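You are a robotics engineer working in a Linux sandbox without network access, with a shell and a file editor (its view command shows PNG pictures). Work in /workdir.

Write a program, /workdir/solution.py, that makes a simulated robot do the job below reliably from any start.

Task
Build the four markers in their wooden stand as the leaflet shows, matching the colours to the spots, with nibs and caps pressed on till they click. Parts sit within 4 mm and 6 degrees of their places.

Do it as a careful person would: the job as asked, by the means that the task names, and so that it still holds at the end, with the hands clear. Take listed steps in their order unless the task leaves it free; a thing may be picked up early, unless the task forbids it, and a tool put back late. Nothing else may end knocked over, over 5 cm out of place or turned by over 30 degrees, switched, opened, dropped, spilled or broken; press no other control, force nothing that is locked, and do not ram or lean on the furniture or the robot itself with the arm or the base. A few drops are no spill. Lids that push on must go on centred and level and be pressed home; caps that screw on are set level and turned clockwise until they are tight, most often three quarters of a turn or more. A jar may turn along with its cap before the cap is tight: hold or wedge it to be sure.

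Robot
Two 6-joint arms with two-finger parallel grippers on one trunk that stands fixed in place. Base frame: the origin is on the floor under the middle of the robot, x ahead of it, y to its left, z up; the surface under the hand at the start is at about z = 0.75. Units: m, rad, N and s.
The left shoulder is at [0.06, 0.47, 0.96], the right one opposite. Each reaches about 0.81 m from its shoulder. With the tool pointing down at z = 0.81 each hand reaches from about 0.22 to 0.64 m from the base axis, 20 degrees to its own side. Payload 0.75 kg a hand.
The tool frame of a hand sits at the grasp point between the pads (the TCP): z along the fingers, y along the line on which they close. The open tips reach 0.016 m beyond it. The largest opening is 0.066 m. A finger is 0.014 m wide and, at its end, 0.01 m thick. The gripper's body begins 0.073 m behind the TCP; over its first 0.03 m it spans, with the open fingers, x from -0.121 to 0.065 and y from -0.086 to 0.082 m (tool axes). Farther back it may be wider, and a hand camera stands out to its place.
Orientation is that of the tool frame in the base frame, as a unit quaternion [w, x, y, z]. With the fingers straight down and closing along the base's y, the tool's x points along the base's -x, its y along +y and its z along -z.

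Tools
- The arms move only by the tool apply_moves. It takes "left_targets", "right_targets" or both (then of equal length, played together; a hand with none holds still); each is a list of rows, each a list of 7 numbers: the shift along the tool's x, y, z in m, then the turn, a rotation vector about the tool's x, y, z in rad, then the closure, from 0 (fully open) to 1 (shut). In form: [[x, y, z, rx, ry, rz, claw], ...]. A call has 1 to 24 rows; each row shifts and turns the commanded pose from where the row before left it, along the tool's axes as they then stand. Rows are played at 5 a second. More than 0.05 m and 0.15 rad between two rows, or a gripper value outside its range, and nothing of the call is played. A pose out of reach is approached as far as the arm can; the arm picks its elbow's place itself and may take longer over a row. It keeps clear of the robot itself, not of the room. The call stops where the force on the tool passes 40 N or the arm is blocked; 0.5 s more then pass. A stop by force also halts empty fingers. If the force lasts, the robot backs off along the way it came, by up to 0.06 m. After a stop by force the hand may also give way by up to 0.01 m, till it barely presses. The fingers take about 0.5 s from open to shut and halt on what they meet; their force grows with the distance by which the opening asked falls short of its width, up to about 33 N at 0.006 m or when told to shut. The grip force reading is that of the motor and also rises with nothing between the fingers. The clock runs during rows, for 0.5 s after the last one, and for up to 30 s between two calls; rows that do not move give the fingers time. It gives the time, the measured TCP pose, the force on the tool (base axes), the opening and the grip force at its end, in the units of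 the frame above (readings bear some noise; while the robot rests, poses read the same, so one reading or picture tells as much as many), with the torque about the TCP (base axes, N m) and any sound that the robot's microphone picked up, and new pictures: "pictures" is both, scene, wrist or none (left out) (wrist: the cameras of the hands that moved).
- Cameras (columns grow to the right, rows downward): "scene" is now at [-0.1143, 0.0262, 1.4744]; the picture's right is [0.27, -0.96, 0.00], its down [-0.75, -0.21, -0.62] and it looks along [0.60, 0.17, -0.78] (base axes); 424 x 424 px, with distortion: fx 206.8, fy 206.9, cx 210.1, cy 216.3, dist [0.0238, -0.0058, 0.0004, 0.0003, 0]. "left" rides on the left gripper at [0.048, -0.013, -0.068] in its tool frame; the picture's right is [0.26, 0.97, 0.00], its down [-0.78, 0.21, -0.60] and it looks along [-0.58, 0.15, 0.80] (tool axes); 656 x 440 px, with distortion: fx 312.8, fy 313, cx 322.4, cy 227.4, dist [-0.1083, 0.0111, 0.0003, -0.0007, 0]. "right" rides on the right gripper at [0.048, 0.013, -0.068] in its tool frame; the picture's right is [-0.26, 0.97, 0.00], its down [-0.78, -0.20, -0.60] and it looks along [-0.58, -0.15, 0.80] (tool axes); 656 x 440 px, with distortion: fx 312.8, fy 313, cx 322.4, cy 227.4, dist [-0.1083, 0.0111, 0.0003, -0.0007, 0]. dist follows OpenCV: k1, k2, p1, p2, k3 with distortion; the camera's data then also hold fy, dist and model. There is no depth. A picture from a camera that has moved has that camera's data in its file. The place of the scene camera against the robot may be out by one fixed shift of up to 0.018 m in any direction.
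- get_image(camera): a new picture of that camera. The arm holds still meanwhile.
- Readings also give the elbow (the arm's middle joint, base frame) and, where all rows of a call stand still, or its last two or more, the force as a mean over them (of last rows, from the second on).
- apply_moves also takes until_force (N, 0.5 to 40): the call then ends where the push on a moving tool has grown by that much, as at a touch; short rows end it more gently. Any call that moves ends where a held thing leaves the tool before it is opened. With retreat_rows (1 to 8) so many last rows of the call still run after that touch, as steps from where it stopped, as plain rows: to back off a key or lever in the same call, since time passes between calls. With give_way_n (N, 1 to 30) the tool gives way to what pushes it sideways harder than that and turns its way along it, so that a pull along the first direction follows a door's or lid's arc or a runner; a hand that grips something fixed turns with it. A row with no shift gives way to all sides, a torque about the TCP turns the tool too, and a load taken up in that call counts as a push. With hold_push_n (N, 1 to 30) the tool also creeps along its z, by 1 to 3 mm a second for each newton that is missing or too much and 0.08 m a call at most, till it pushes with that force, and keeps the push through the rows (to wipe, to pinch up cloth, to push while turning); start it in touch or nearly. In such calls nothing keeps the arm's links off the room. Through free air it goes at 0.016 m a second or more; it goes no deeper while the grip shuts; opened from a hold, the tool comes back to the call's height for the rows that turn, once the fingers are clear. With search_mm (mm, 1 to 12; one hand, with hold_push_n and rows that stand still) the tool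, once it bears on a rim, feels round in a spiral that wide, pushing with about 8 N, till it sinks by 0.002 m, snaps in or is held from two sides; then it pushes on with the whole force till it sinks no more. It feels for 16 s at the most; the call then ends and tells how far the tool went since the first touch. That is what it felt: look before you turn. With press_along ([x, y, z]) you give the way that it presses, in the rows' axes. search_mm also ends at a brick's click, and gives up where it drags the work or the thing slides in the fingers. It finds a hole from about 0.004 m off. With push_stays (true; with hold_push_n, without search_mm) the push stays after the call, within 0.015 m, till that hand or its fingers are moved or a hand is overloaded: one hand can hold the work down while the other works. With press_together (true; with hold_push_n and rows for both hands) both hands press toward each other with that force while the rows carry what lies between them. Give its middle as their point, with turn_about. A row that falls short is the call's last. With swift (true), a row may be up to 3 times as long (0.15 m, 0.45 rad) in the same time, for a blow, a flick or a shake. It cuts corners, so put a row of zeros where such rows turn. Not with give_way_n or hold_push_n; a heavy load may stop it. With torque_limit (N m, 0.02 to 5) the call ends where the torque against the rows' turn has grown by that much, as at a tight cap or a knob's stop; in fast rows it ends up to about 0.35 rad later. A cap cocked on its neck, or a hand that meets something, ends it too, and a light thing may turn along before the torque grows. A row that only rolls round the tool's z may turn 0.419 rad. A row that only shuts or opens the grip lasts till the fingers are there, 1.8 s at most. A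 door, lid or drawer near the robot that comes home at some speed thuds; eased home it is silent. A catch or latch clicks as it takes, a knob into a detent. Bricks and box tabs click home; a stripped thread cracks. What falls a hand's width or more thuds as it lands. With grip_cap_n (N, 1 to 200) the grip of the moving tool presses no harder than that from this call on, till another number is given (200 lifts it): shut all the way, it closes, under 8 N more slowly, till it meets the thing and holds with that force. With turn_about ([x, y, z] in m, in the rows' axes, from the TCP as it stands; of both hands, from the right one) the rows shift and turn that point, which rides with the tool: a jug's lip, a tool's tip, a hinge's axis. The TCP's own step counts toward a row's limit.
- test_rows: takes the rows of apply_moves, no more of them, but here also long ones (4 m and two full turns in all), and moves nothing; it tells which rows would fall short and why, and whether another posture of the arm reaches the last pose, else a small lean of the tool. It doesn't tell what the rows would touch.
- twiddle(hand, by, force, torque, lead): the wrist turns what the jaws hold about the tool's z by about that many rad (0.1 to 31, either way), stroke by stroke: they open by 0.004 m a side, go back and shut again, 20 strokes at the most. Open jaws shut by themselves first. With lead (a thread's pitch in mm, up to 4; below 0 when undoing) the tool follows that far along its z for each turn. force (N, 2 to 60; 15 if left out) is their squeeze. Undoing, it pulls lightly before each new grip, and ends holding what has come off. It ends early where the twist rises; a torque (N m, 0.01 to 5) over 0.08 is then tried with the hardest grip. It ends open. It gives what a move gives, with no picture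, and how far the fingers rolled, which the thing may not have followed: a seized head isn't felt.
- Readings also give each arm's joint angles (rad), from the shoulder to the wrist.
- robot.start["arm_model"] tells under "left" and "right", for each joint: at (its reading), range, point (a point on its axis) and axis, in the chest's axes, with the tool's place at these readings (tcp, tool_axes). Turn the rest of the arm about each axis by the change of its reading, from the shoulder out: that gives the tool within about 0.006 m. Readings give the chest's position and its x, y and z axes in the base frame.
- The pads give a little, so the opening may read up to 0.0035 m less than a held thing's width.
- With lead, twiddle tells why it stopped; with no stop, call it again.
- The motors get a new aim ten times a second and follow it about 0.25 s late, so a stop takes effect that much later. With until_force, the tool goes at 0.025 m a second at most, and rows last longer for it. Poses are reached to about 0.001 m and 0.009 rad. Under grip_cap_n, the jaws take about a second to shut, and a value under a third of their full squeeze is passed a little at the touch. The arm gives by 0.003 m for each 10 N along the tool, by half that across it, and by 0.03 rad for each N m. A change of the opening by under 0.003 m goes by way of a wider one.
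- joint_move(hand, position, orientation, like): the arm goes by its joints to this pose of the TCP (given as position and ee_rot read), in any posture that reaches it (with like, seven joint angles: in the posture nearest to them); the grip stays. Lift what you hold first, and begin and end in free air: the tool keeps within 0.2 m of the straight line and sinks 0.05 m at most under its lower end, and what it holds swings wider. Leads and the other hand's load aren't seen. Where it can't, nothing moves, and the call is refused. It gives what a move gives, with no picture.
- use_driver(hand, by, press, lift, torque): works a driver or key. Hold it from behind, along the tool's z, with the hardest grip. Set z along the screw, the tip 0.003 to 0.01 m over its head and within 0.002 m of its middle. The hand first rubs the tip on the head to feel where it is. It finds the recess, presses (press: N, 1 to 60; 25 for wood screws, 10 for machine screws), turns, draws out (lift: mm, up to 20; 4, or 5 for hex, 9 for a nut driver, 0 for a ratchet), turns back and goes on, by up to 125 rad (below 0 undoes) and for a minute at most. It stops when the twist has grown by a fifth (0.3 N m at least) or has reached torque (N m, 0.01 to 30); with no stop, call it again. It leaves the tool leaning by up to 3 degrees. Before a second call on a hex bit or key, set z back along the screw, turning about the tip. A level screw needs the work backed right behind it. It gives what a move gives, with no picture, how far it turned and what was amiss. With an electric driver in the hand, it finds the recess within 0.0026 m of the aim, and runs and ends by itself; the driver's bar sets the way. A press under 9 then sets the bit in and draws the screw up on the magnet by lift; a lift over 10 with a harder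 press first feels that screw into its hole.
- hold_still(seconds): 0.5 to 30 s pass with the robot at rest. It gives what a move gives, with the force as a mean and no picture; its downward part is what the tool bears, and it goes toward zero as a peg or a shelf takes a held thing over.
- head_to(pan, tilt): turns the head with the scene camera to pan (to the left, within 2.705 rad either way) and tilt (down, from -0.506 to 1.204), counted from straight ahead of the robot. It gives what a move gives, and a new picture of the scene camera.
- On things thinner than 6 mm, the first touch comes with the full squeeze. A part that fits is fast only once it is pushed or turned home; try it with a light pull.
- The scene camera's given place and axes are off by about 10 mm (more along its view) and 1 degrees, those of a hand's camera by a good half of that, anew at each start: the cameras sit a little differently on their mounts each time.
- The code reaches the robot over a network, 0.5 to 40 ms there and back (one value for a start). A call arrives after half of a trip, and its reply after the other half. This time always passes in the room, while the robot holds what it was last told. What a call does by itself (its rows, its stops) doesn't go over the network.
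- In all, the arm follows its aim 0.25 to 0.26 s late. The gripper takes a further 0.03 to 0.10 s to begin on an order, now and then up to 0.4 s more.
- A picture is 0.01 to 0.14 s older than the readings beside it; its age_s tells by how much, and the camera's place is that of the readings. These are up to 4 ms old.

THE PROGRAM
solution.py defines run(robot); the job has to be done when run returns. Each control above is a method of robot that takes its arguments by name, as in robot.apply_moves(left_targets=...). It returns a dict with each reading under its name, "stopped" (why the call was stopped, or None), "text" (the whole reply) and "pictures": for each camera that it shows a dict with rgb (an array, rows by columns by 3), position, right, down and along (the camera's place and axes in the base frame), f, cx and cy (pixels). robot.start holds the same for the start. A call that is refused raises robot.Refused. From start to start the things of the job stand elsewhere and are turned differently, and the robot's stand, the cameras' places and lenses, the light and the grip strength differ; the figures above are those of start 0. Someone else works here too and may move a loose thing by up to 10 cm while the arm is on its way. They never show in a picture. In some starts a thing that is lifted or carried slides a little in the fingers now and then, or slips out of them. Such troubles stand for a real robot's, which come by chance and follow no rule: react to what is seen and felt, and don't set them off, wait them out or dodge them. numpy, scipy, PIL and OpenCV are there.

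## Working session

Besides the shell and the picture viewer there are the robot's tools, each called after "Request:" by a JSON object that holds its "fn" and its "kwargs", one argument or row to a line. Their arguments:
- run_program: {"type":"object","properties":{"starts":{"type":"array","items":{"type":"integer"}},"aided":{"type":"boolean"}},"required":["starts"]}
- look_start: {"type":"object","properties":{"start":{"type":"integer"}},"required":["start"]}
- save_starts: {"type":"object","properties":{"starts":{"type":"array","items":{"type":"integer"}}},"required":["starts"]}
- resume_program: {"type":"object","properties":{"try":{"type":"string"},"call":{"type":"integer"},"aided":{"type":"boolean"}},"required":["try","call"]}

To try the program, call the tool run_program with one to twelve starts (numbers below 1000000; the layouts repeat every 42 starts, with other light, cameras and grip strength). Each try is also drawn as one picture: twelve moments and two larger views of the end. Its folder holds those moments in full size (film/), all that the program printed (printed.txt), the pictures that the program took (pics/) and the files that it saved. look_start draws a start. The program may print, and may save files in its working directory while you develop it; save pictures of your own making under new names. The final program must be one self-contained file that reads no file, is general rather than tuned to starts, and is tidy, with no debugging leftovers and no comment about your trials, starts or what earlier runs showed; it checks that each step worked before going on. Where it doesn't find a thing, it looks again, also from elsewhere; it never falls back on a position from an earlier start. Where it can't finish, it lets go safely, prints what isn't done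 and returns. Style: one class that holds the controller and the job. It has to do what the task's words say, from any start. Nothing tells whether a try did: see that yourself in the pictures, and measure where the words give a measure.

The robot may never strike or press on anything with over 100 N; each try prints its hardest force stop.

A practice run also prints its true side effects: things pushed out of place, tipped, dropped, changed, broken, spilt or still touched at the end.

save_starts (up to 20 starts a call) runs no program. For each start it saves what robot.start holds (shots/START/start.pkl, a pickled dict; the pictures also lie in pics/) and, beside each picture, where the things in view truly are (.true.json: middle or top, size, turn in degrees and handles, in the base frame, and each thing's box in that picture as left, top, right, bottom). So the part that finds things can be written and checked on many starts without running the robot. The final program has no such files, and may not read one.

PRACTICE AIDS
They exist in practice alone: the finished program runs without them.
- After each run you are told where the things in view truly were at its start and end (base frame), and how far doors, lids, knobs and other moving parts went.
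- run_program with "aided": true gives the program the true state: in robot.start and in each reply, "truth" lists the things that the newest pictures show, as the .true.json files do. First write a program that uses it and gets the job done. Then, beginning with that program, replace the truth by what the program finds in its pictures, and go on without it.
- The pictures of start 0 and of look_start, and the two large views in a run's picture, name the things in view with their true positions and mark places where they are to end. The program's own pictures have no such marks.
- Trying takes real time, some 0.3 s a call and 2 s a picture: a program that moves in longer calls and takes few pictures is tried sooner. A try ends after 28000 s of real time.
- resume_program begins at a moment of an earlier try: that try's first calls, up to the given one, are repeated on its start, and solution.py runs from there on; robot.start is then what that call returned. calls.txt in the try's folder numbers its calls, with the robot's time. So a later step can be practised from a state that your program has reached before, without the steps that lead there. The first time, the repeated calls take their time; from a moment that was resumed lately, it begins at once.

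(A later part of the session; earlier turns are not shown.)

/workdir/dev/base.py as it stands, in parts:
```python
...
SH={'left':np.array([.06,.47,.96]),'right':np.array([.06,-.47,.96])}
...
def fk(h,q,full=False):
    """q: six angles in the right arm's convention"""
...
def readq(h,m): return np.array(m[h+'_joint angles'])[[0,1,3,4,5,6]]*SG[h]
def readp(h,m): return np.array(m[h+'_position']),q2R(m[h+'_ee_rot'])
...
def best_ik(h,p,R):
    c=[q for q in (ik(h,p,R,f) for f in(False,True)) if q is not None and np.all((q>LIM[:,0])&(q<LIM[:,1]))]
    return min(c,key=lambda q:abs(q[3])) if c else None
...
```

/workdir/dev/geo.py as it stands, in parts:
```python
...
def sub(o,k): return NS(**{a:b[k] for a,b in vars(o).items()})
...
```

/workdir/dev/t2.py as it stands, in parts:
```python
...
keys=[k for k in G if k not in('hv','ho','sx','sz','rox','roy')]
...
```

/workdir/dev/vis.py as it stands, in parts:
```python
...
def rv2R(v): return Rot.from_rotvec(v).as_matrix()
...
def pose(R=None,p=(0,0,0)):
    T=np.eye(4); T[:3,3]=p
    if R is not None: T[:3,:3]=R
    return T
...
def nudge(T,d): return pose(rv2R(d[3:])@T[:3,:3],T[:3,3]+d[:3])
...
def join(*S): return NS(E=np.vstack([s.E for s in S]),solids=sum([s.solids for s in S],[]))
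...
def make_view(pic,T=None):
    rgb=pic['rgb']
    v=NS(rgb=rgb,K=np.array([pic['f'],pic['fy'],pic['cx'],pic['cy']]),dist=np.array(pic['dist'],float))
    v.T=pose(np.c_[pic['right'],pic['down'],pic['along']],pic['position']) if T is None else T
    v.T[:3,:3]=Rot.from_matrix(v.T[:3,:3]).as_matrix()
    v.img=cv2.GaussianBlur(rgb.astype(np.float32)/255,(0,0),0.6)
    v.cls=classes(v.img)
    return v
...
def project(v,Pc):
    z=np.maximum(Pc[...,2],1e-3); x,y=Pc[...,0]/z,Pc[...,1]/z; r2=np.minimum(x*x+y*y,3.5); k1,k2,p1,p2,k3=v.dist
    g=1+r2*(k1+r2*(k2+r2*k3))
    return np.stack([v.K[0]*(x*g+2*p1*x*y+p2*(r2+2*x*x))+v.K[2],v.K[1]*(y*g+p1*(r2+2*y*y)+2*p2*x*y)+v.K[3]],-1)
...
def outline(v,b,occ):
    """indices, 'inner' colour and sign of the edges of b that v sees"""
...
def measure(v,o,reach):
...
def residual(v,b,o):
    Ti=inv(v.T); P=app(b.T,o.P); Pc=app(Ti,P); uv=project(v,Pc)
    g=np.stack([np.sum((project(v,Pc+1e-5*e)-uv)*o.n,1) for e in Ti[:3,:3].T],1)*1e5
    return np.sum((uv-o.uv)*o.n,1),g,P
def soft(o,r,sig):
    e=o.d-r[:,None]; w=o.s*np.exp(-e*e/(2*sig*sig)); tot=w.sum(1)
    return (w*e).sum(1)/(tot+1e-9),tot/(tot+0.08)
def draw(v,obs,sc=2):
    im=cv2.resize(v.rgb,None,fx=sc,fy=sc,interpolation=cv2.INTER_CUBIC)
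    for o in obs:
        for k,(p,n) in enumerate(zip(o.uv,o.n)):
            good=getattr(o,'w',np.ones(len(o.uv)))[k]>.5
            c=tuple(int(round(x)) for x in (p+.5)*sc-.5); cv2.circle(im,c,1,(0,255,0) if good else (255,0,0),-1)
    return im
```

View /tmp/m.png

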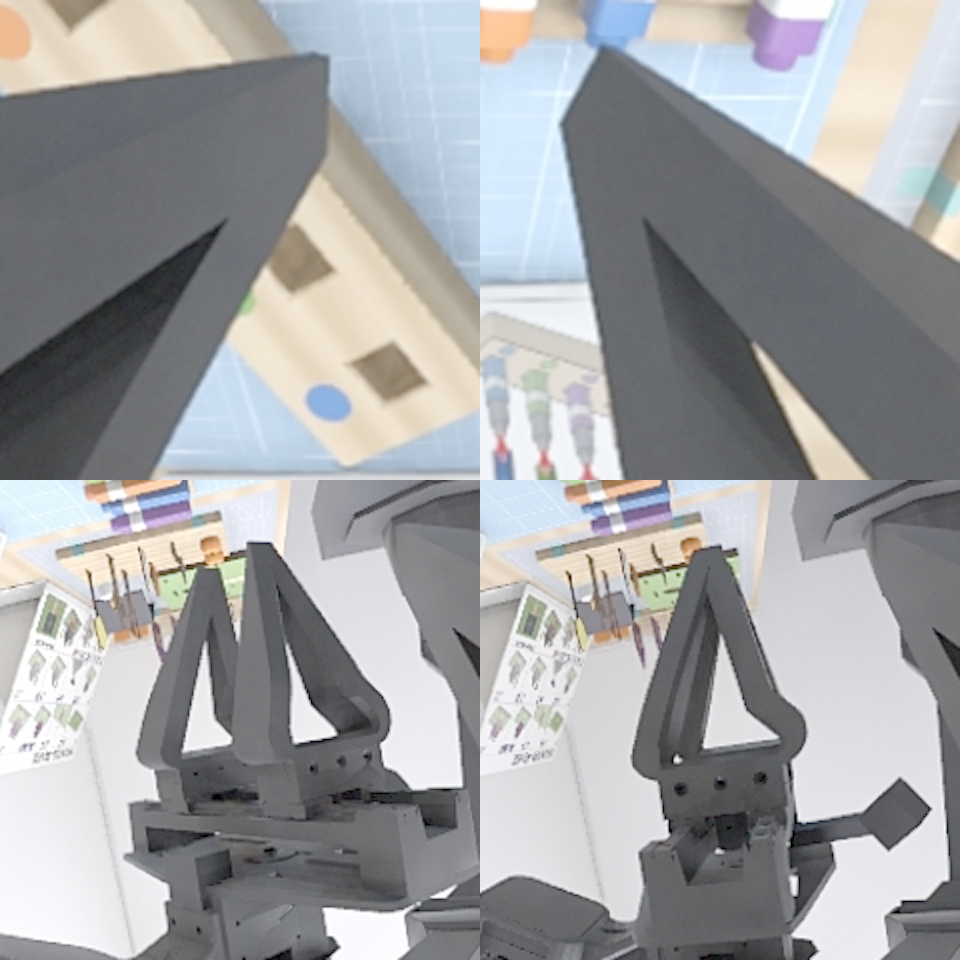

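```bash
cd /workdir/dev && cat show.py && cat > t4.py <<'E'
from base import *
np.set_printoptions(precision=2,suppress=True,linewidth=200)
for run in ('007_start4','009_start5','009_start9'):
  L=pickle.load(open(f'../runs/{run}/log.pkl','rb'))
  for h in SH:
    X=[]
    for e in L:
        m=e['m']; q=readq(h,m); c=best_ik(h,*e['cmd'][h])
        if c is None or abs(c-q).max()>.1: continue
        p,R,J,el,w=fk(h,q,True); W=np.r_[m[h+'_force'],m[h+'_ft_torque']]
        X.append(np.r_[q-c,J.T@W,q])
    X=np.unique(np.array(X),axis=0)
    if len(X)<12: continue
    print(run,h,len(X))
    for j in range(6):
        q=X[:,12:]
        G=[np.ones(len(X))]
        if j in(1,): G=[np.sin(q[:,1]+.197),np.sin(q[:,1]+q[:,2])]
        if j in(2,): G=[np.sin(q[:,1]+q[:,2])]
        if j in(1,2,4):
            tz=np.array([fk(h,x)[1][:,2] for x in q]); ax=np.array([fk(h,x,True)[2][3:,j] for x in q]); G.append(np.sum(np.cross(tz,[0,0,-1])*ax,1))
        A=np.c_[X[:,6+j],np.array(G).T]; x=np.linalg.lstsq(A,X[:,j],rcond=None)[0]
        print('  j',j,'mrad/Nm, sag',x*1000,'res %.2f'%(np.std(A@x-X[:,j])*1000),'tau range',X[:,6+j].min().round(2),X[:,6+j].max().round(2))
E
python t4.py
```

```text
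import sys; sys.path.insert(0,'/workdir/dev')
from base import *
np.set_printoptions(precision=1,suppress=True,linewidth=200,formatter={'float':'{:5.1f}'.format})
L=pickle.load(open(sys.argv[1]+'/log.pkl','rb')); h=sys.argv[2]; t=0
for e in L:
    m=e['m']; q=readq(h,m); qc=ik(h,*e['cmd'][h]); p,R,J,_,_=fk(h,q,True)
    W=np.r_[m[h+'_force'],m[h+'_ft_torque']]
    print('%-6s %4.1f'%(e['tag'],m['t']-t),'err',(q-qc)*1000,'perr',(p-e['cmd'][h][0])*1000,'F',W[:3],m['stopped'] or '',[l for l in m['text'].split('\n') if not l.startswith(('left','right','chest','head','t:'))] or ''); t=m['t']
007_start4 left 71
  j 0 mrad/Nm, sag [2.58 2.21] res 2.01 tau range -0.73 0.69
  j 1 mrad/Nm, sag [   0.58  363.42  315.68 -652.72] res 1.05 tau range -2.45 3.03
  j 2 mrad/Nm, sag [   0.49  163.22 -313.35] res 2.80 tau range -3.81 3.33
  j 3 mrad/Nm, sag [ -2.28 -12.24] res 4.35 tau range -0.2 0.25
  j 4 mrad/Nm, sag [ -2.11 -64.51 143.43] res 1.95 tau range -1.96 1.0
  j 5 mrad/Nm, sag [-22.18   5.85] res 3.27 tau range -0.09 0.07
007_start4 right 71
  j 0 mrad/Nm, sag [-0.   -2.41] res 0.00 tau range -0.54 0.79
  j 1 mrad/Nm, sag [   0.   1189.31 -641.42   48.84] res 0.00 tau range -0.71 0.58
  j 2 mrad/Nm, sag [   0.52  -13.21 -619.38] res 0.34 tau range -0.34 0.53
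  j 3 mrad/Nm, sag [-0.   -0.35] res 0.00 tau range -0.2 0.32
  j 4 mrad/Nm, sag [-0.    2.43  0.  ] res 0.00 tau range -0.22 0.29
  j 5 mrad/Nm, sag [ 0.   -2.39] res 0.00 tau range -0.05 0.04
009_start5 left 71
  j 0 mrad/Nm, sag [ 2.61 -0.9 ] res 2.85 tau range -1.16 0.95
  j 1 mrad/Nm, sag [  1.67 -11.32  17.48  19.17] res 9.52 tau range -2.42 1.96
  j 2 mrad/Nm, sag [ 2.    6.33 -6.84] res 2.24 tau range -4.54 4.71
  j 3 mrad/Nm, sag [5.65 1.7 ] res 6.85 tau range -0.51 0.77
  j 4 mrad/Nm, sag [-0.83 -1.23 16.52] res 3.63 tau range -2.85 2.85
  j 5 mrad/Nm, sag [-52.36  -0.46] res 6.84 tau range -0.08 0.08
009_start5 right 71
  j 0 mrad/Nm, sag [-0.02  0.21] res 2.17 tau range -1.75 1.54
  j 1 mrad/Nm, sag [  1.38 -10.62  16.43  37.84] res 7.77 tau range -2.24 1.74
  j 2 mrad/Nm, sag [ 1.57  4.75 -4.1 ] res 2.25 tau range -4.59 5.03
  j 3 mrad/Nm, sag [-6.78  1.01] res 12.88 tau range -0.56 0.77
  j 4 mrad/Nm, sag [ 0.44  0.22 13.82] res 2.25 tau range -3.29 3.74
  j 5 mrad/Nm, sag [-11.67  -0.88] res 13.39 tau range -0.1 0.08
009_start9 left 71
  j 0 mrad/Nm, sag [ 2.05 -0.87] res 2.38 tau range -1.07 1.28
  j 1 mrad/Nm, sag [  2.4  -11.59  18.77  18.98] res 11.45 tau range -1.9 2.24
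  j 2 mrad/Nm, sag [ 1.69  5.31 -5.01] res 3.35 tau range -4.73 5.26
  j 3 mrad/Nm, sag [-9.24  0.24] res 3.93 tau range -0.46 0.91
  j 4 mrad/Nm, sag [-0.24 -0.04 11.67] res 4.56 tau range -3.07 3.14
  j 5 mrad/Nm, sag [17.47  0.21] res 4.02 tau range -0.1 0.12
009_start9 right 71
  j 0 mrad/Nm, sag [-0.7  0.2] res 2.37 tau range -1.86 1.6
  j 1 mrad/Nm, sag [ -2.56 -21.24  24.81  55.1 ] res 9.48 tau range -2.31 2.11
  j 2 mrad/Nm, sag [2.19 2.72 2.47] res 2.09 tau range -5.88 5.41
  j 3 mrad/Nm, sag [-13.95  -0.37] res 6.13 tau range -0.3 0.6
  j 4 mrad/Nm, sag [-1.22  1.66 13.65] res 3.97 tau range -4.54 4.52
  j 5 mrad/Nm, sag [ 6.3  -1.16] res 6.58 tau range -0.09 0.07
```

```bash
cd /workdir/dev && cat > t4.py <<'E'
from base import *
np.set_printoptions(precision=2,suppress=True,linewidth=200)
def feats(h,q):
    p,R,J,el,w=fk(h,q,True); o=SH[h]; ax=J[3:].T; pt=[o,o,el,w,w,w]; g=np.array([0,0,-1.])
    pts=[el,w,w+R[:,2]*.1,w+R[:,2]*.1+R[:,0]*.1]; first=[2,3,6,6]
    return np.array([[np.cross(P-pt[j],g)@ax[j]*(j<f) for P,f in zip(pts,first)] for j in range(6)])
if __name__=='__main__':
  for run in ('009_start5','009_start9'):
    L=pickle.load(open(f'../runs/{run}/log.pkl','rb'))
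    for h in SH:
        X=[];pc=None;pq=None
        for i,e in enumerate(L):
            m=e['m']; q=readq(h,m); c=best_ik(h,*e['cmd'][h])
            if c is None or abs(c-q).max()>.1: continue
            if pc is not None and abs(c-pc).max()>1e-6:
                q=readq(h,L[min(i+1,len(L)-1)]['m'])
                X.append((q-c,c-pc,feats(h,q),q))
            pc=c
        print(run,h,len(X))
        for j in (1,2,4):
            r=sorted([(x[2][j]@[1.2,1.0,.9,0],np.sign(x[1][j]),x[0][j]*1000) for x in X if abs(x[1][j])>.06])
            for s in(-1,1): print(' j',j,s,' '.join('%.2f:%.0f'%(a,c) for a,b,c in r if b==s))
        for j in (0,3,5):
            r=sorted([(x[2][j]@[1.2,1.0,1.0,-.1],np.sign(x[1][j]),x[0][j]*1000) for x in X if abs(x[1][j])>.06])
            for s in(-1,1): print(' j',j,s,' '.join('%.0f:%.0f'%(a*1000,c) for a,b,c in r if b==s))
E
python t4.py
```

```text
009_start5 left 23
 j 1 -1 0.38:19 0.42:23 0.45:22 0.62:26 0.65:30 0.71:31 0.82:36
 j 1 1 0.87:4 0.94:1 1.02:4 1.10:3 1.11:5 1.12:6 1.14:7
 j 2 -1 0.42:16 0.50:12 0.50:10 0.53:12 0.55:13 0.57:12
 j 2 1 0.23:-3 0.27:-3 0.38:-3 0.40:-2 0.46:-3 0.49:-5 0.49:-5 0.51:-3 0.51:0 0.55:-0
 j 4 -1 -0.02:3 -0.00:2 -0.00:2 -0.00:-1 0.00:4 0.03:11 0.03:3 0.05:7 0.06:9 0.07:9
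 j 4 1 -0.03:-10 -0.02:-6 -0.00:-5 -0.00:-5 0.01:-4 0.04:1
 j 0 -1 0:2 0:3 0:3 0:3 0:4 0:4 0:5
 j 0 1 0:-5 0:-4 0:-4 0:-2 0:-2 0:-2 0:-1 0:-1
 j 3 -1 -64:-7 -17:13 -6:-0 3:-1 4:-0 12:25 21:7 22:12 26:5
 j 3 1 -30:-20 -25:-6 -3:-6 1:2
 j 5 -1 -0:7 -0:1 0:6 0:-4 0:4 0:9 0:4 0:21 0:1
 j 5 1 -0:-4 -0:-3 -0:-15 -0:-5 -0:-9 -0:-2 0:-23 0:-2 0:-7 0:-3 0:-3 0:-2 0:3
009_start5 right 13
 j 1 -1 0.49:25 0.76:31 0.77:34 1.06:41
 j 1 1 0.97:6 1.03:7 1.04:7 1.34:10
 j 2 -1 0.51:9 0.53:8 0.55:12 0.58:9
 j 2 1 0.38:-5 0.48:-3 0.49:-6 0.53:-2 0.55:4
 j 4 -1 -0.00:1 0.02:-2 0.03:9 0.03:8 0.06:7 0.06:5
 j 4 1 -0.02:-4 -0.00:-1 0.00:-3
 j 0 -1 0:-0 0:1 0:1 0:3
 j 0 1 0:-4 0:-3 0:-3 0:-3 0:-2 0:-2 0:-1
 j 3 -1 -5:4 1:66 32:4 35:-0
 j 3 1 -60:-9 -31:-6 -31:-4 7:-5
 j 5 -1 -0:2 0:3 0:5 0:9 0:2 0:4
 j 5 1 -0:-3 -0:-2 -0:-8 -0:-69 0:-14 0:-0 0:-2
009_start9 left 23
 j 1 -1 0.32:20 0.43:24 0.45:23 0.61:34 0.62:33 0.74:36 0.81:37
 j 1 1 0.92:3 1.01:3 1.01:3 1.09:6 1.11:5 1.11:5
 j 2 -1 0.41:10 0.50:11 0.50:12 0.50:13 0.53:8 0.55:13 0.55:11
 j 2 1 0.23:-8 0.27:-6 0.37:-5 0.39:-1 0.40:-5 0.46:-4 0.48:-3 0.49:-1 0.49:-1 0.51:-4 0.55:2 0.55:-0
 j 4 -1 -0.02:6 -0.02:4 -0.00:4 -0.00:5 -0.00:5 -0.00:3 0.01:4 0.03:3 0.05:6 0.06:11 0.07:18
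 j 4 1 -0.03:-3 -0.00:-5 -0.00:-1 0.02:-4 0.04:-4
 j 0 -1 0:0 0:2 0:2 0:3 0:3 0:3 0:6
 j 0 1 0:-4 0:-4 0:-3 0:-2 0:-2 0:-2 0:-2 0:-1
 j 3 -1 -63:-3 -11:-18 -6:3 9:2 15:-6 23:5 25:3 30:11
 j 3 1 -26:-3 -23:-6 -0:-0 1:2
 j 5 -1 -0:-1 0:3 0:5 0:14 0:6 0:6 0:2 0:6 0:3
 j 5 1 -0:1 -0:-6 -0:-2 -0:-3 -0:-5 -0:0 -0:6 -0:-2 -0:-3 0:-1 0:2 0:-3 0:0 0:1
009_start9 right 13
 j 1 -1 0.60:32 0.76:35 0.88:40 1.16:49 1.41:59
 j 1 1 1.09:6 1.13:5 1.15:4 1.45:8
 j 2 -1 0.53:15 0.55:14 0.56:10 0.59:8 0.60:14
 j 2 1 0.39:-5 0.47:-1 0.50:-2 0.50:-5 0.52:0 0.58:-8
 j 4 -1 -0.00:2 0.01:2 0.02:11 0.03:8 0.06:6 0.06:5
 j 4 1 -0.02:-5 -0.00:-7 0.00:-0
 j 0 -1 0:2 0:2 0:5
 j 0 1 0:-4 0:-3 0:-2 0:-2 0:-1 0:-1
 j 3 -1 1:12 2:21 4:5 7:2 33:4 37:5
 j 3 1 -60:-7 -32:-3 -28:-17
 j 5 -1 -0:8 -0:5 0:6 0:1 0:15 0:3
 j 5 1 -0:-8 -0:-8 -0:-9 -0:-9 -0:-21 0:-3 0:-10
```

```bash
cd /workdir/dev && cat t2.py | head -30 && python - <<'E'
import pickle
C=pickle.load(open('cams.pkl','rb')); print(len(C),C[0].keys())
print(pickle.load(open('G.pkl','rb')))
E
```

```text
from geo import *
from PIL import Image
import os
G=dict(G0,pitch=52,rx=78,ry=92)
if os.path.exists('G.pkl'): G.update(pickle.load(open('G.pkl','rb')))
S=shapes(G); LAY=pickle.load(open('/workdir/lay.pkl','rb'))
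sets=[]
for s in (5,9):
    L=pickle.load(open(f'/workdir/runs/009_start{s}/log.pkl','rb')); B=bodies(LAY[s],S); V=[]
    for b in B: b.T0=b.T.copy()
    for e in L:
        if e['tag']!='pic': continue
        h,pic=list(e['m']['pictures'].items())[0]
        v=make_view(pic); v.T0=v.T.copy(); v.h=h; v.q=readq(h,e['m']); v.qc=ik(h,*e['cmd'][h]); v.tool=pose(*fk(h,v.q)[::-1]); V.append(v)
    sets.append((B,V))
def init(B,V):
    for h in SH:
        W=[v for v in V if v.h==h]; corr=np.eye(4)
        for rep in range(2):
            D=[]
            for v in W:
                v.T=v.T0@corr; fitcam(v,B,((30,14),(16,7),(8,3)) if rep==0 else ((14,6),(8,3),(4,1.5))); D.append(gap(inv(v.T0)@v.T,np.eye(4)))
            corr=nudge(np.eye(4),np.median(D,0))
for B,V in sets: init(B,V)
keys=[k for k in G if k not in('hv','ho','sx','sz','rox','roy')]
for reach,sig in[(8,3),(6,2),(5,1.5),(4,1),(3,.7),(3,.6)]:
    S=shapes(G); dS=[shapes({**G,k:G[k]+.01}) for k in keys]; nk=len(keys)
    items=[]; n=nk+5
    for B,V in sets:
        for b in B: b.shape=S[b.kind]; b.k=n; n+=6
58 dict_keys(['h', 'q', 'qc', 'T', 'T0', 'tool', 'info', 'set'])
{'sx': 110, 'sy': np.float64(37.42248325855845), 'sz': 36, 'sc': np.float64(3.287357353367741), 'sb': np.float64(0.481925369494731), 'pitch': np.float64(54.03159313268604), 'hv': 8, 'spv': np.float64(-21.54910795931617), 'spr': np.float64(8.935559628304118), 'ho': 12, 'ba': np.float64(9.913472555600631), 'bc': np.float64(3.616281526567628), 'bl': np.float64(79.82172907617579), 'bw0': np.float64(51.730409307517895), 'bw1': np.float64(65.98423586214842), 'bn': np.float64(7.342156841688975), 'bch': np.float64(0.45274136342440635), 'cr': np.float64(4.908505132531679), 'cch': np.float64(1.9106214416275524), 'nr': np.float64(10.059925375769014), 'nh': np.float64(25.694994315767968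), 'n2': np.float64(6.294818095620379), 'n2h': np.float64(35.96182897011635), 'n3': np.float64(2.8872302216557046), 'n3h': np.float64(44.21604016250908), 'nt': np.float64(2.7784491431398584), 'pr': np.float64(9.869346815362848), 'pch': np.float64(2.0028258191609942), 'rx': np.float64(79.77829856486059), 'ry': np.float64(94.83428710034165), 'rz': np.float64(24.70585887032105), 'rox': 0, 'roy': 0, 'rb': np.float64(0.31244640006839997), 'rc': np.float64(3.2437344072746686)}
```

```bash
cd /workdir/dev && cat > t3.py <<'E'
from geo import *
from t4 import feats
from scipy.optimize import least_squares
np.set_printoptions(precision=1,suppress=True,linewidth=200,formatter={'float':'{:6.1f}'.format})
C=pickle.load(open('cams.pkl','rb'))
for h in SH:
    M=np.array([gap(inv(c['tool'])@c['T0'],np.eye(4)) for c in C if c['h']==h])
    X0=nudge(np.eye(4),M.mean(0)); print(h,M.mean(0),'sd',M.std(0)*1000)
    for s in (0,1):
        D=[c for c in C if c['h']==h and c['set']==s]
        pq=None
        for c in D:
            c['g']=feats(h,c['q'])@[1.2,1.0,1.0,-.1]; c['d']=np.zeros(6) if pq is None else np.sign(c['q']-pq)*(abs(c['q']-pq)>.01); pq=c['q']
            I=c['info']; c['L']=np.linalg.cholesky(inv(inv(I)+np.diag([.0004]*3+[.001]*3)**2)).T
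        for name,u in dict(plain=(0,0,0,0,0),flex=(1,0,0,0,0),dirlash=(1,1,0,0,0),gravlash=(1,0,1,0,0),scale=(1,0,0,1,0),base=(1,0,0,0,1)).items():
            def model(x,c):
                q=c['q']+x[:6]+u[0]*x[12:18]*c['g']+u[1]*x[18:24]*c['d']+u[2]*x[18:24]*np.tanh(c['g']/.005)+u[3]*x[18:24]*(c['q']-D[0]['q'])
                T=pose(*fk(h,q)[::-1])@nudge(X0,x[6:12])
                if u[4]: T=pose(None,SH[h])@nudge(np.eye(4),x[18:24]*[.3,.3,.3,1,1,1])@pose(None,-SH[h])@T
                return T
            def f(x): return np.r_[np.concatenate([c['L']@gap(c['T'],model(x,c)) for c in D]),x[:6]/.05,x[6:9]/.005,x[9:12]/.01,x[12:18]/[.03,.03,.05,.3,.3,.3],x[18:24]/.02]
            r=least_squares(f,np.zeros(24),loss='soft_l1'); x=r.x
            e=np.array([gap(c['T'],model(x,c)) for c in D])
            print(h,s,'%-8s cost %.0f/%d'%(name,2*r.cost,6*len(D)),'offs',x[:6]*1000,'flex',x[12:18]*1000,'extra',x[18:]*1000)
E
python t3.py
```

```text
left [   0.0   -0.0   -0.1   -0.5   -0.4    1.3] sd [   0.7    0.7    0.6    1.2    1.6    1.3]
left 0 plain    cost 194/102 offs [  15.0    0.5    0.7  -33.1    9.8  -19.4] flex [   0.0    0.0    0.0    0.0    0.0    0.0] extra [   0.0    0.0    0.0    0.0    0.0    0.0]
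left 0 flex     cost 192/102 offs [  14.9    2.9   -1.7  -32.9    9.8  -19.5] flex [  -0.0   -2.1    4.4  -16.0  -16.9  -16.9] extra [   0.0    0.0    0.0    0.0    0.0    0.0]
left 0 dirlash  cost 186/102 offs [  14.6    3.8   -2.7  -32.4   10.1  -19.9] flex [  -0.0   -3.0    6.6   22.6  -13.2  -22.5] extra [  -0.0    0.1    0.5    0.5    1.2   -0.4]
left 0 gravlash cost 191/102 offs [  14.9    2.8   -1.7  -32.9    9.7  -19.5] flex [  -0.0   -2.4    5.3  -54.0  -11.9   -3.8] extra [  -0.0    0.4   -0.3    0.8   -0.1   -3.4]
left 0 scale    cost 188/102 offs [  14.8    1.6   -0.7  -33.1    9.3  -19.5] flex [  -0.0   -1.1    3.7  -18.6  -29.7   -9.2] extra [   1.9   -1.8   -0.6    0.2   -1.1    0.4]
left 0 base     cost 181/102 offs [  10.7    7.1    1.2  -34.1    9.8  -21.6] flex [  -0.0   -2.0   -4.4   -8.6  -12.6  -16.4] extra [   1.8    4.4    1.3   -1.4   -3.7    1.7]
left 1 plain    cost 881/102 offs [  18.1    2.6   -2.9  -40.1   16.5  -73.1] flex [   0.0    0.0    0.0    0.0    0.0    0.0] extra [   0.0    0.0    0.0    0.0    0.0    0.0]
left 1 flex     cost 870/102 offs [  18.1    7.7    0.9  -40.6   16.8  -72.9] flex [  -0.0   -4.6   -9.3    0.8   39.0   17.1] extra [   0.0    0.0    0.0    0.0    0.0    0.0]
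left 1 dirlash  cost 861/102 offs [  17.7    7.9    0.7  -40.6   14.9  -73.2] flex [  -0.0   -3.1   -9.1  -76.4   31.0   34.1] extra [  -0.8   -1.2   -1.0   -0.7   -1.0    0.4]
left 1 gravlash cost 868/102 offs [  18.0    6.4    1.7  -40.6   16.4  -73.0] flex [   0.0   -4.5  -11.4   42.5   20.7    3.6] extra [  -0.0    1.0    0.3   -0.7    1.0    3.3]
left 1 scale    cost 848/102 offs [  18.1    6.3   15.1  -38.4   17.3  -73.1] flex [  -0.0   -2.6  -35.3  151.2  140.5   -5.5] extra [  -3.3   -6.3   -5.5    5.1    3.9   -1.4]
left 1 base     cost 765/102 offs [   9.2    5.9    6.1  -35.2   10.0  -81.5] flex [   0.0    1.7   -5.9   76.7   58.8   -1.6] extra [  12.8    8.0   10.7  -10.6    1.7    1.4]
right [   0.0    0.0   -0.1   -0.4   -0.6    1.8] sd [   0.8    0.8    0.8    1.1    1.1    1.2]
right 0 plain    cost 52/72 offs [  -0.3   -5.6    6.4    6.9   -8.0   20.3] flex [   0.0    0.0    0.0    0.0    0.0    0.0] extra [   0.0    0.0    0.0    0.0    0.0    0.0]
right 0 flex     cost 44/72 offs [  -0.4   -6.0    1.5    6.9   -8.9   20.1] flex [   0.0   -0.1   12.0   50.8   28.8  -14.5] extra [   0.0    0.0    0.0    0.0    0.0    0.0]
right 0 dirlash  cost 38/72 offs [  -0.2   -5.7    0.9    6.6   -9.2   20.5] flex [   0.0   -0.1   12.2   57.0   52.6   -2.3] extra [  -0.3    0.6    0.2    0.6    0.8    0.0]
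right 0 gravlash cost 43/72 offs [  -0.4   -4.8    0.9    7.0   -9.6   20.0] flex [  -0.0   -0.4   13.3   15.7   26.9   -3.3] extra [   0.0   -0.8    0.2    1.2    0.7   -3.0]
right 0 scale    cost 40/72 offs [  -0.5  -11.9   17.8    7.0   -9.8   20.6] flex [   0.0    6.2  -17.0   28.7  -17.1   -4.5] extra [   0.5   -7.5   -5.0    1.2   -2.4    0.9]
right 0 base     cost 29/72 offs [  -1.3    0.1   -3.0    7.6   -6.3   19.2] flex [  -0.0   -1.0    8.9    3.7  -12.9  -10.1] extra [  -5.4   -2.8   -7.8    1.4   -3.1   -0.2]
right 1 plain    cost 250/72 offs [  -4.8    8.4   -9.6  -10.6   34.1  -55.0] flex [   0.0    0.0    0.0    0.0    0.0    0.0] extra [   0.0    0.0    0.0    0.0    0.0    0.0]
right 1 flex     cost 231/72 offs [  -4.9   18.0   -7.8  -11.0   36.2  -55.0] flex [  -0.0   -5.9   -6.0   14.2  -77.8  -22.5] extra [   0.0    0.0    0.0    0.0    0.0    0.0]
right 1 dirlash  cost 222/72 offs [  -4.8   17.9   -7.0  -11.5   35.5  -54.8] flex [  -0.0   -6.0   -5.3  -35.2 -100.4  -18.0] extra [  -0.3   -0.9   -0.7   -1.8   -1.0    0.5]
right 1 gravlash cost 227/72 offs [  -4.8   15.0   -4.4  -10.7   24.0  -55.2] flex [  -0.0   -5.7   -9.1  -32.5 -106.5   -7.7] extra [   0.0    2.3   -0.7    2.2   13.8   -7.3]
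right 1 scale    cost 227/72 offs [  -4.9   22.9   -7.6  -10.8   38.7  -55.4] flex [   0.0  -10.4   -8.7  -23.3    5.8  -23.0] extra [   1.7    5.2    2.2   -4.8    6.1   -0.6]
right 1 base     cost 157/72 offs [   4.7   -1.2    2.6   -8.4   35.0  -45.8] flex [  -0.0   -2.4   -7.1  -21.4  -48.0  -21.4] extra [  24.9   -6.4    0.8   -5.3    1.6    0.7]
```

```bash
cd /workdir/dev && cat > fing.py <<'E'
# fit of the finger tip model
from geo import *
from scipy.optimize import least_squares
def frustum(p,side,w):
    zt,xa,xb,ka,kb,t0,m,y0,da,db,ky=p
    L=34
    def quad(d):
        t=t0+m*d; y=y0+ky*d
        return np.array([[xa+ka*d,y,zt-d],[xa+ka*d-da*t,y+t,zt-d],[-xb-kb*d+db*t,y+t,zt-d],[-xb-kb*d,y,zt-d]])
    A,B=quad(L),quad(0); c=(A.mean(0)+B.mean(0))/2
    f=lambda V:(V+[0,w/2,0])*[1,side,1]
    A,B,c=f(A),f(B),f(c[None])[0]
    def nrm(a,b,d):
        n=np.cross(b-a,d-a); n/=np.linalg.norm(n); return n*np.sign(n@(a-c))
    N=[nrm(A[j-1],A[j],B[j]) for j in range(4)]; rows=[]
    def add(a,b,n1,n2,m):
        t=(b-a)/np.linalg.norm(b-a); o=n1+n2
        if np.cross(n1,n2)@t<0: t=-t
        for k in (np.arange(m)+.5)/m: rows.append([*(a+k*(b-a))*1e-3,*t,*n1,*n2,DARK,DARK,np.linalg.norm(b-a)/m*1e-3])
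    for j in range(4): add(A[j],B[j],N[j],N[(j+1)%4],24); add(B[j-1],B[j],N[j],np.array([0,0,1.]),6 if j%2==0 else 2)
    return np.array(rows)
MOUNT={'left':pose(rv2R([-0.5446,-0.4192,1.2631]),[.0475,-.0131,-.0682]),'right':pose(rv2R([-0.4490,-0.5831,1.7596]),[.0478,.0131,-.0684])}
if __name__=='__main__':
    sets=[]; M={h:[] for h in SH}
    for s in range(44):
        m=pickle.load(open(f'../shots/{s}/start.pkl','rb'))
        for h in SH:
            v=make_view(m['pictures'][h]); M[h].append(gap(inv(pose(*readp(h,m)[::-1]))@v.T,np.eye(4))); v.w=m[h+'_width']*1000; v.cls[...,DARK]=np.clip((.5-v.img.max(2))/.15,0,1)
            sets.append(NS(h=h,V=[v],x=np.zeros(6),s=s))
    for h in SH: print(h,np.mean(M[h],0).round(5).tolist(),np.std(M[h],0)*1000)
    L=pickle.load(open('../runs/010_start9/log.pkl','rb'))
    for h in SH:
        V=[]
        for e in L:
            if e['tag']=='fing':
                v=make_view(e['m']['pictures'][h]); v.w=e['m'][h+'_width']*1000; v.cls[...,DARK]=np.clip((.5-v.img.max(2))/.15,0,1); V.append(v); print(v.w)
        sets.append(NS(h=h,V=V[:4],x=np.zeros(6),s=-9))
    p=np.array([16,4,4,.28,.28,2,.25,0,0,0,0.]); ps=np.array([.3,1,1,.05,.05,1,.1,.3,.1,.1,.02])*3; p0=p.copy()
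    def ext(S): return MOUNT[S.h]@nudge(np.eye(4),S.x)
    for reach,sig in[(30,14),(24,10),(16,7),(10,4),(8,3),(6,2),(4,1.3),(3,.8),(3,.6),(3,.6)]:
        n=len(p); items=[]
        for S in sets:
            for v in S.V:
                v.T=ext(S)
                for side in(-1,1):
                    E=frustum(p,side,v.w); b=NS(shape=NS(E=E,solids=[]),T=np.eye(4))
                    o=outline(v,b,[]); eye=v.T[:3,3]-E[o.i,:3]; sil=(np.sum(eye*E[o.i,6:9],1)>0)!=(np.sum(eye*E[o.i,9:12],1)>0); o=sub(o,sil)
                    cen=project(v,app(inv(v.T),E[:,:3].mean(0))); o.n*=np.sign(np.sum((o.uv-cen)*o.n,1))[:,None]
                    items.append((S,v,side,measure(v,o,reach)))
        for it in range(3):
            N=n+6*len(sets); A=np.zeros((N,N)); y=np.zeros(N); A[:n,:n]=np.diag(1/ps**2); y[:n]=(p0-p)/ps**2
            for k,S in enumerate(sets):
                S.k=n+6*k; w=1/np.array([.004]*3+[.007]*3)**2; A[S.k:S.k+6,S.k:S.k+6]+=np.diag(w); y[S.k:S.k+6]-=w*S.x
            F={}; err=[]
            for S,v,side,o in items:
                key=(side,round(v.w,1))
                if key not in F: E=frustum(p,side,v.w)[:,:3]; F[key]=(E,np.stack([(frustum(p+d*1e-4,side,v.w)[:,:3]-E)*1e4 for d in np.eye(n)],2))
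                E,dE=F[key]; o.P=E[o.i]; v.T=ext(S); r,g,P=residual(v,NS(T=np.eye(4)),o); o.e,o.w=soft(o,r,sig)
                R=MOUNT[S.h][:3,:3]
                J=np.c_[np.einsum('ij,ijk->ik',g,dE[o.i]),-g@R,-np.cross(P-v.T[:3,3],g)@R]; w=o.w/sig**2/(1 if S.s<0 else 4); idx=np.r_[:n,S.k:S.k+6]
                A[np.ix_(idx,idx)]+=J.T@(J*w[:,None]); y[idx]+=J.T@(w*o.e); err.append(np.c_[o.e,o.w])
            d=np.linalg.solve(A,y); p+=d[:n]
            for S in sets: S.x+=d[S.k:S.k+6]
        err=np.vstack(err); print(sig,p.round(3),'rms %.2f good %.2f'%(np.sqrt(np.average(err[:,0]**2,weights=err[:,1])),(err[:,1]>.5).mean()))
    print('sd',np.sqrt(np.diag(inv(A))[:n]))
    for h in SH:
        X=np.array([S.x for S in sets if S.h==h]); print(h,X.mean(0)*1000,X.std(0)*1000,abs(X).max(0)*1000)
        print([ (S.s,(S.x*1000).round(1).tolist()) for S in sets if S.h==h and S.s in(9,-9,5)])
    S=sets[-2]; print('post',np.sqrt(np.diag(inv(A))[S.k:S.k+6])*1000,np.sqrt(np.diag(inv(A))[n:n+6])*1000)
    ims=[draw(v,[o for S2,v2,_,o in items if v2 is v],2)[220:660,200:1200] for v in (S.V[0],S.V[2])]
    cv2.imwrite('/tmp/m.png',np.vstack(ims)[...,::-1])
E
time python fing.py
```

```text
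left [0.04727, -0.01277, -0.06831, -0.5438, -0.41788, 1.26408] [1.179  1.1663 0.853  1.7214 1.4542 1.3261]
right [0.04754, 0.01261, -0.06801, -0.44811, -0.58245, 1.75927] [1.1923 1.0749 0.7605 1.5045 1.4788 1.3913]
66.0
43.0
20.2
10.0
0.1
66.0
43.0
20.0
10.0
0.1
14 [15.723  5.872  2.229  0.165  0.303  3.451  0.285  0.453 -0.193  0.     0.042] rms 5.19 good 0.93
10 [15.277  6.997  1.861  0.195  0.323  2.865  0.276 -0.077 -0.106  0.     0.079] rms 3.15 good 0.96
7 [15.24   7.353  2.028  0.215  0.333  2.297  0.284  0.021 -0.027  0.     0.084] rms 2.00 good 0.95
4 [14.971  7.666  2.047  0.208  0.349  1.973  0.31  -0.011 -0.009  0.     0.092] rms 1.00 good 0.93
3 [15.018  7.839  2.121  0.208  0.353  1.713  0.324  0.012  0.013  0.     0.095] rms 0.67 good 0.93
2 [15.034  7.858  2.092  0.195  0.353  1.616  0.332  0.005 -0.017  0.     0.095] rms 0.43 good 0.93
1.3 [14.989  7.863  2.053  0.184  0.353  1.578  0.338 -0.012 -0.046  0.     0.096] rms 0.31 good 0.92
0.8 [14.955  7.863  2.016  0.169  0.354  1.511  0.345 -0.03  -0.082  0.     0.096] rms 0.23 good 0.91
0.6 [14.941  7.867  1.989  0.161  0.355  1.485  0.347 -0.037 -0.101  0.     0.096] rms 0.20 good 0.91
0.6 [14.955  7.86   1.99   0.16   0.354  1.479  0.347 -0.035 -0.107  0.     0.096] rms 0.20 good 0.91
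sd [0.3868 0.4198 0.4198 0.0116 0.0029 0.0621 0.0042 0.0217 0.031  0.3    0.0013]
left [ 0.4183 -0.4347 -0.3901  0.4261  1.4574 -0.6602] [3.5033 3.6129 5.4243 4.4012 3.8456 6.1935] [ 7.0773 10.7746 13.8002  9.9409  9.9472 23.2145]
[(5, [2.3, -2.8, 8.0, -3.5, 1.1, -0.5]), (9, [2.9, -0.5, 6.2, -8.4, -0.6, -0.5]), (-9, [3.3, -0.5, 6.1, -9.2, -4.8, -1.5])]
right [-1.0948  0.6755  1.1406 -0.6734 -1.5665  0.3743] [3.3507 3.4693 6.1639 4.6994 3.6067 5.9285] [ 9.4179  7.531  13.5769 12.5219 11.0449 13.2644]
[(5, [-5.1, -2.5, 7.8, 1.2, -0.2, 5.5]), (9, [3.6, 2.3, 2.4, -8.9, -2.0, -1.1]), (-9, [3.4, 2.3, 2.3, -9.2, -0.1, -0.7])]
post [0.1467 0.4033 0.3941 1.3357 1.1794 0.4456] [0.5458 0.5183 0.4387 3.7846 4.9985 1.4712]
real	0m47.637s
user	0m36.672s
sys	0m11.196s
```

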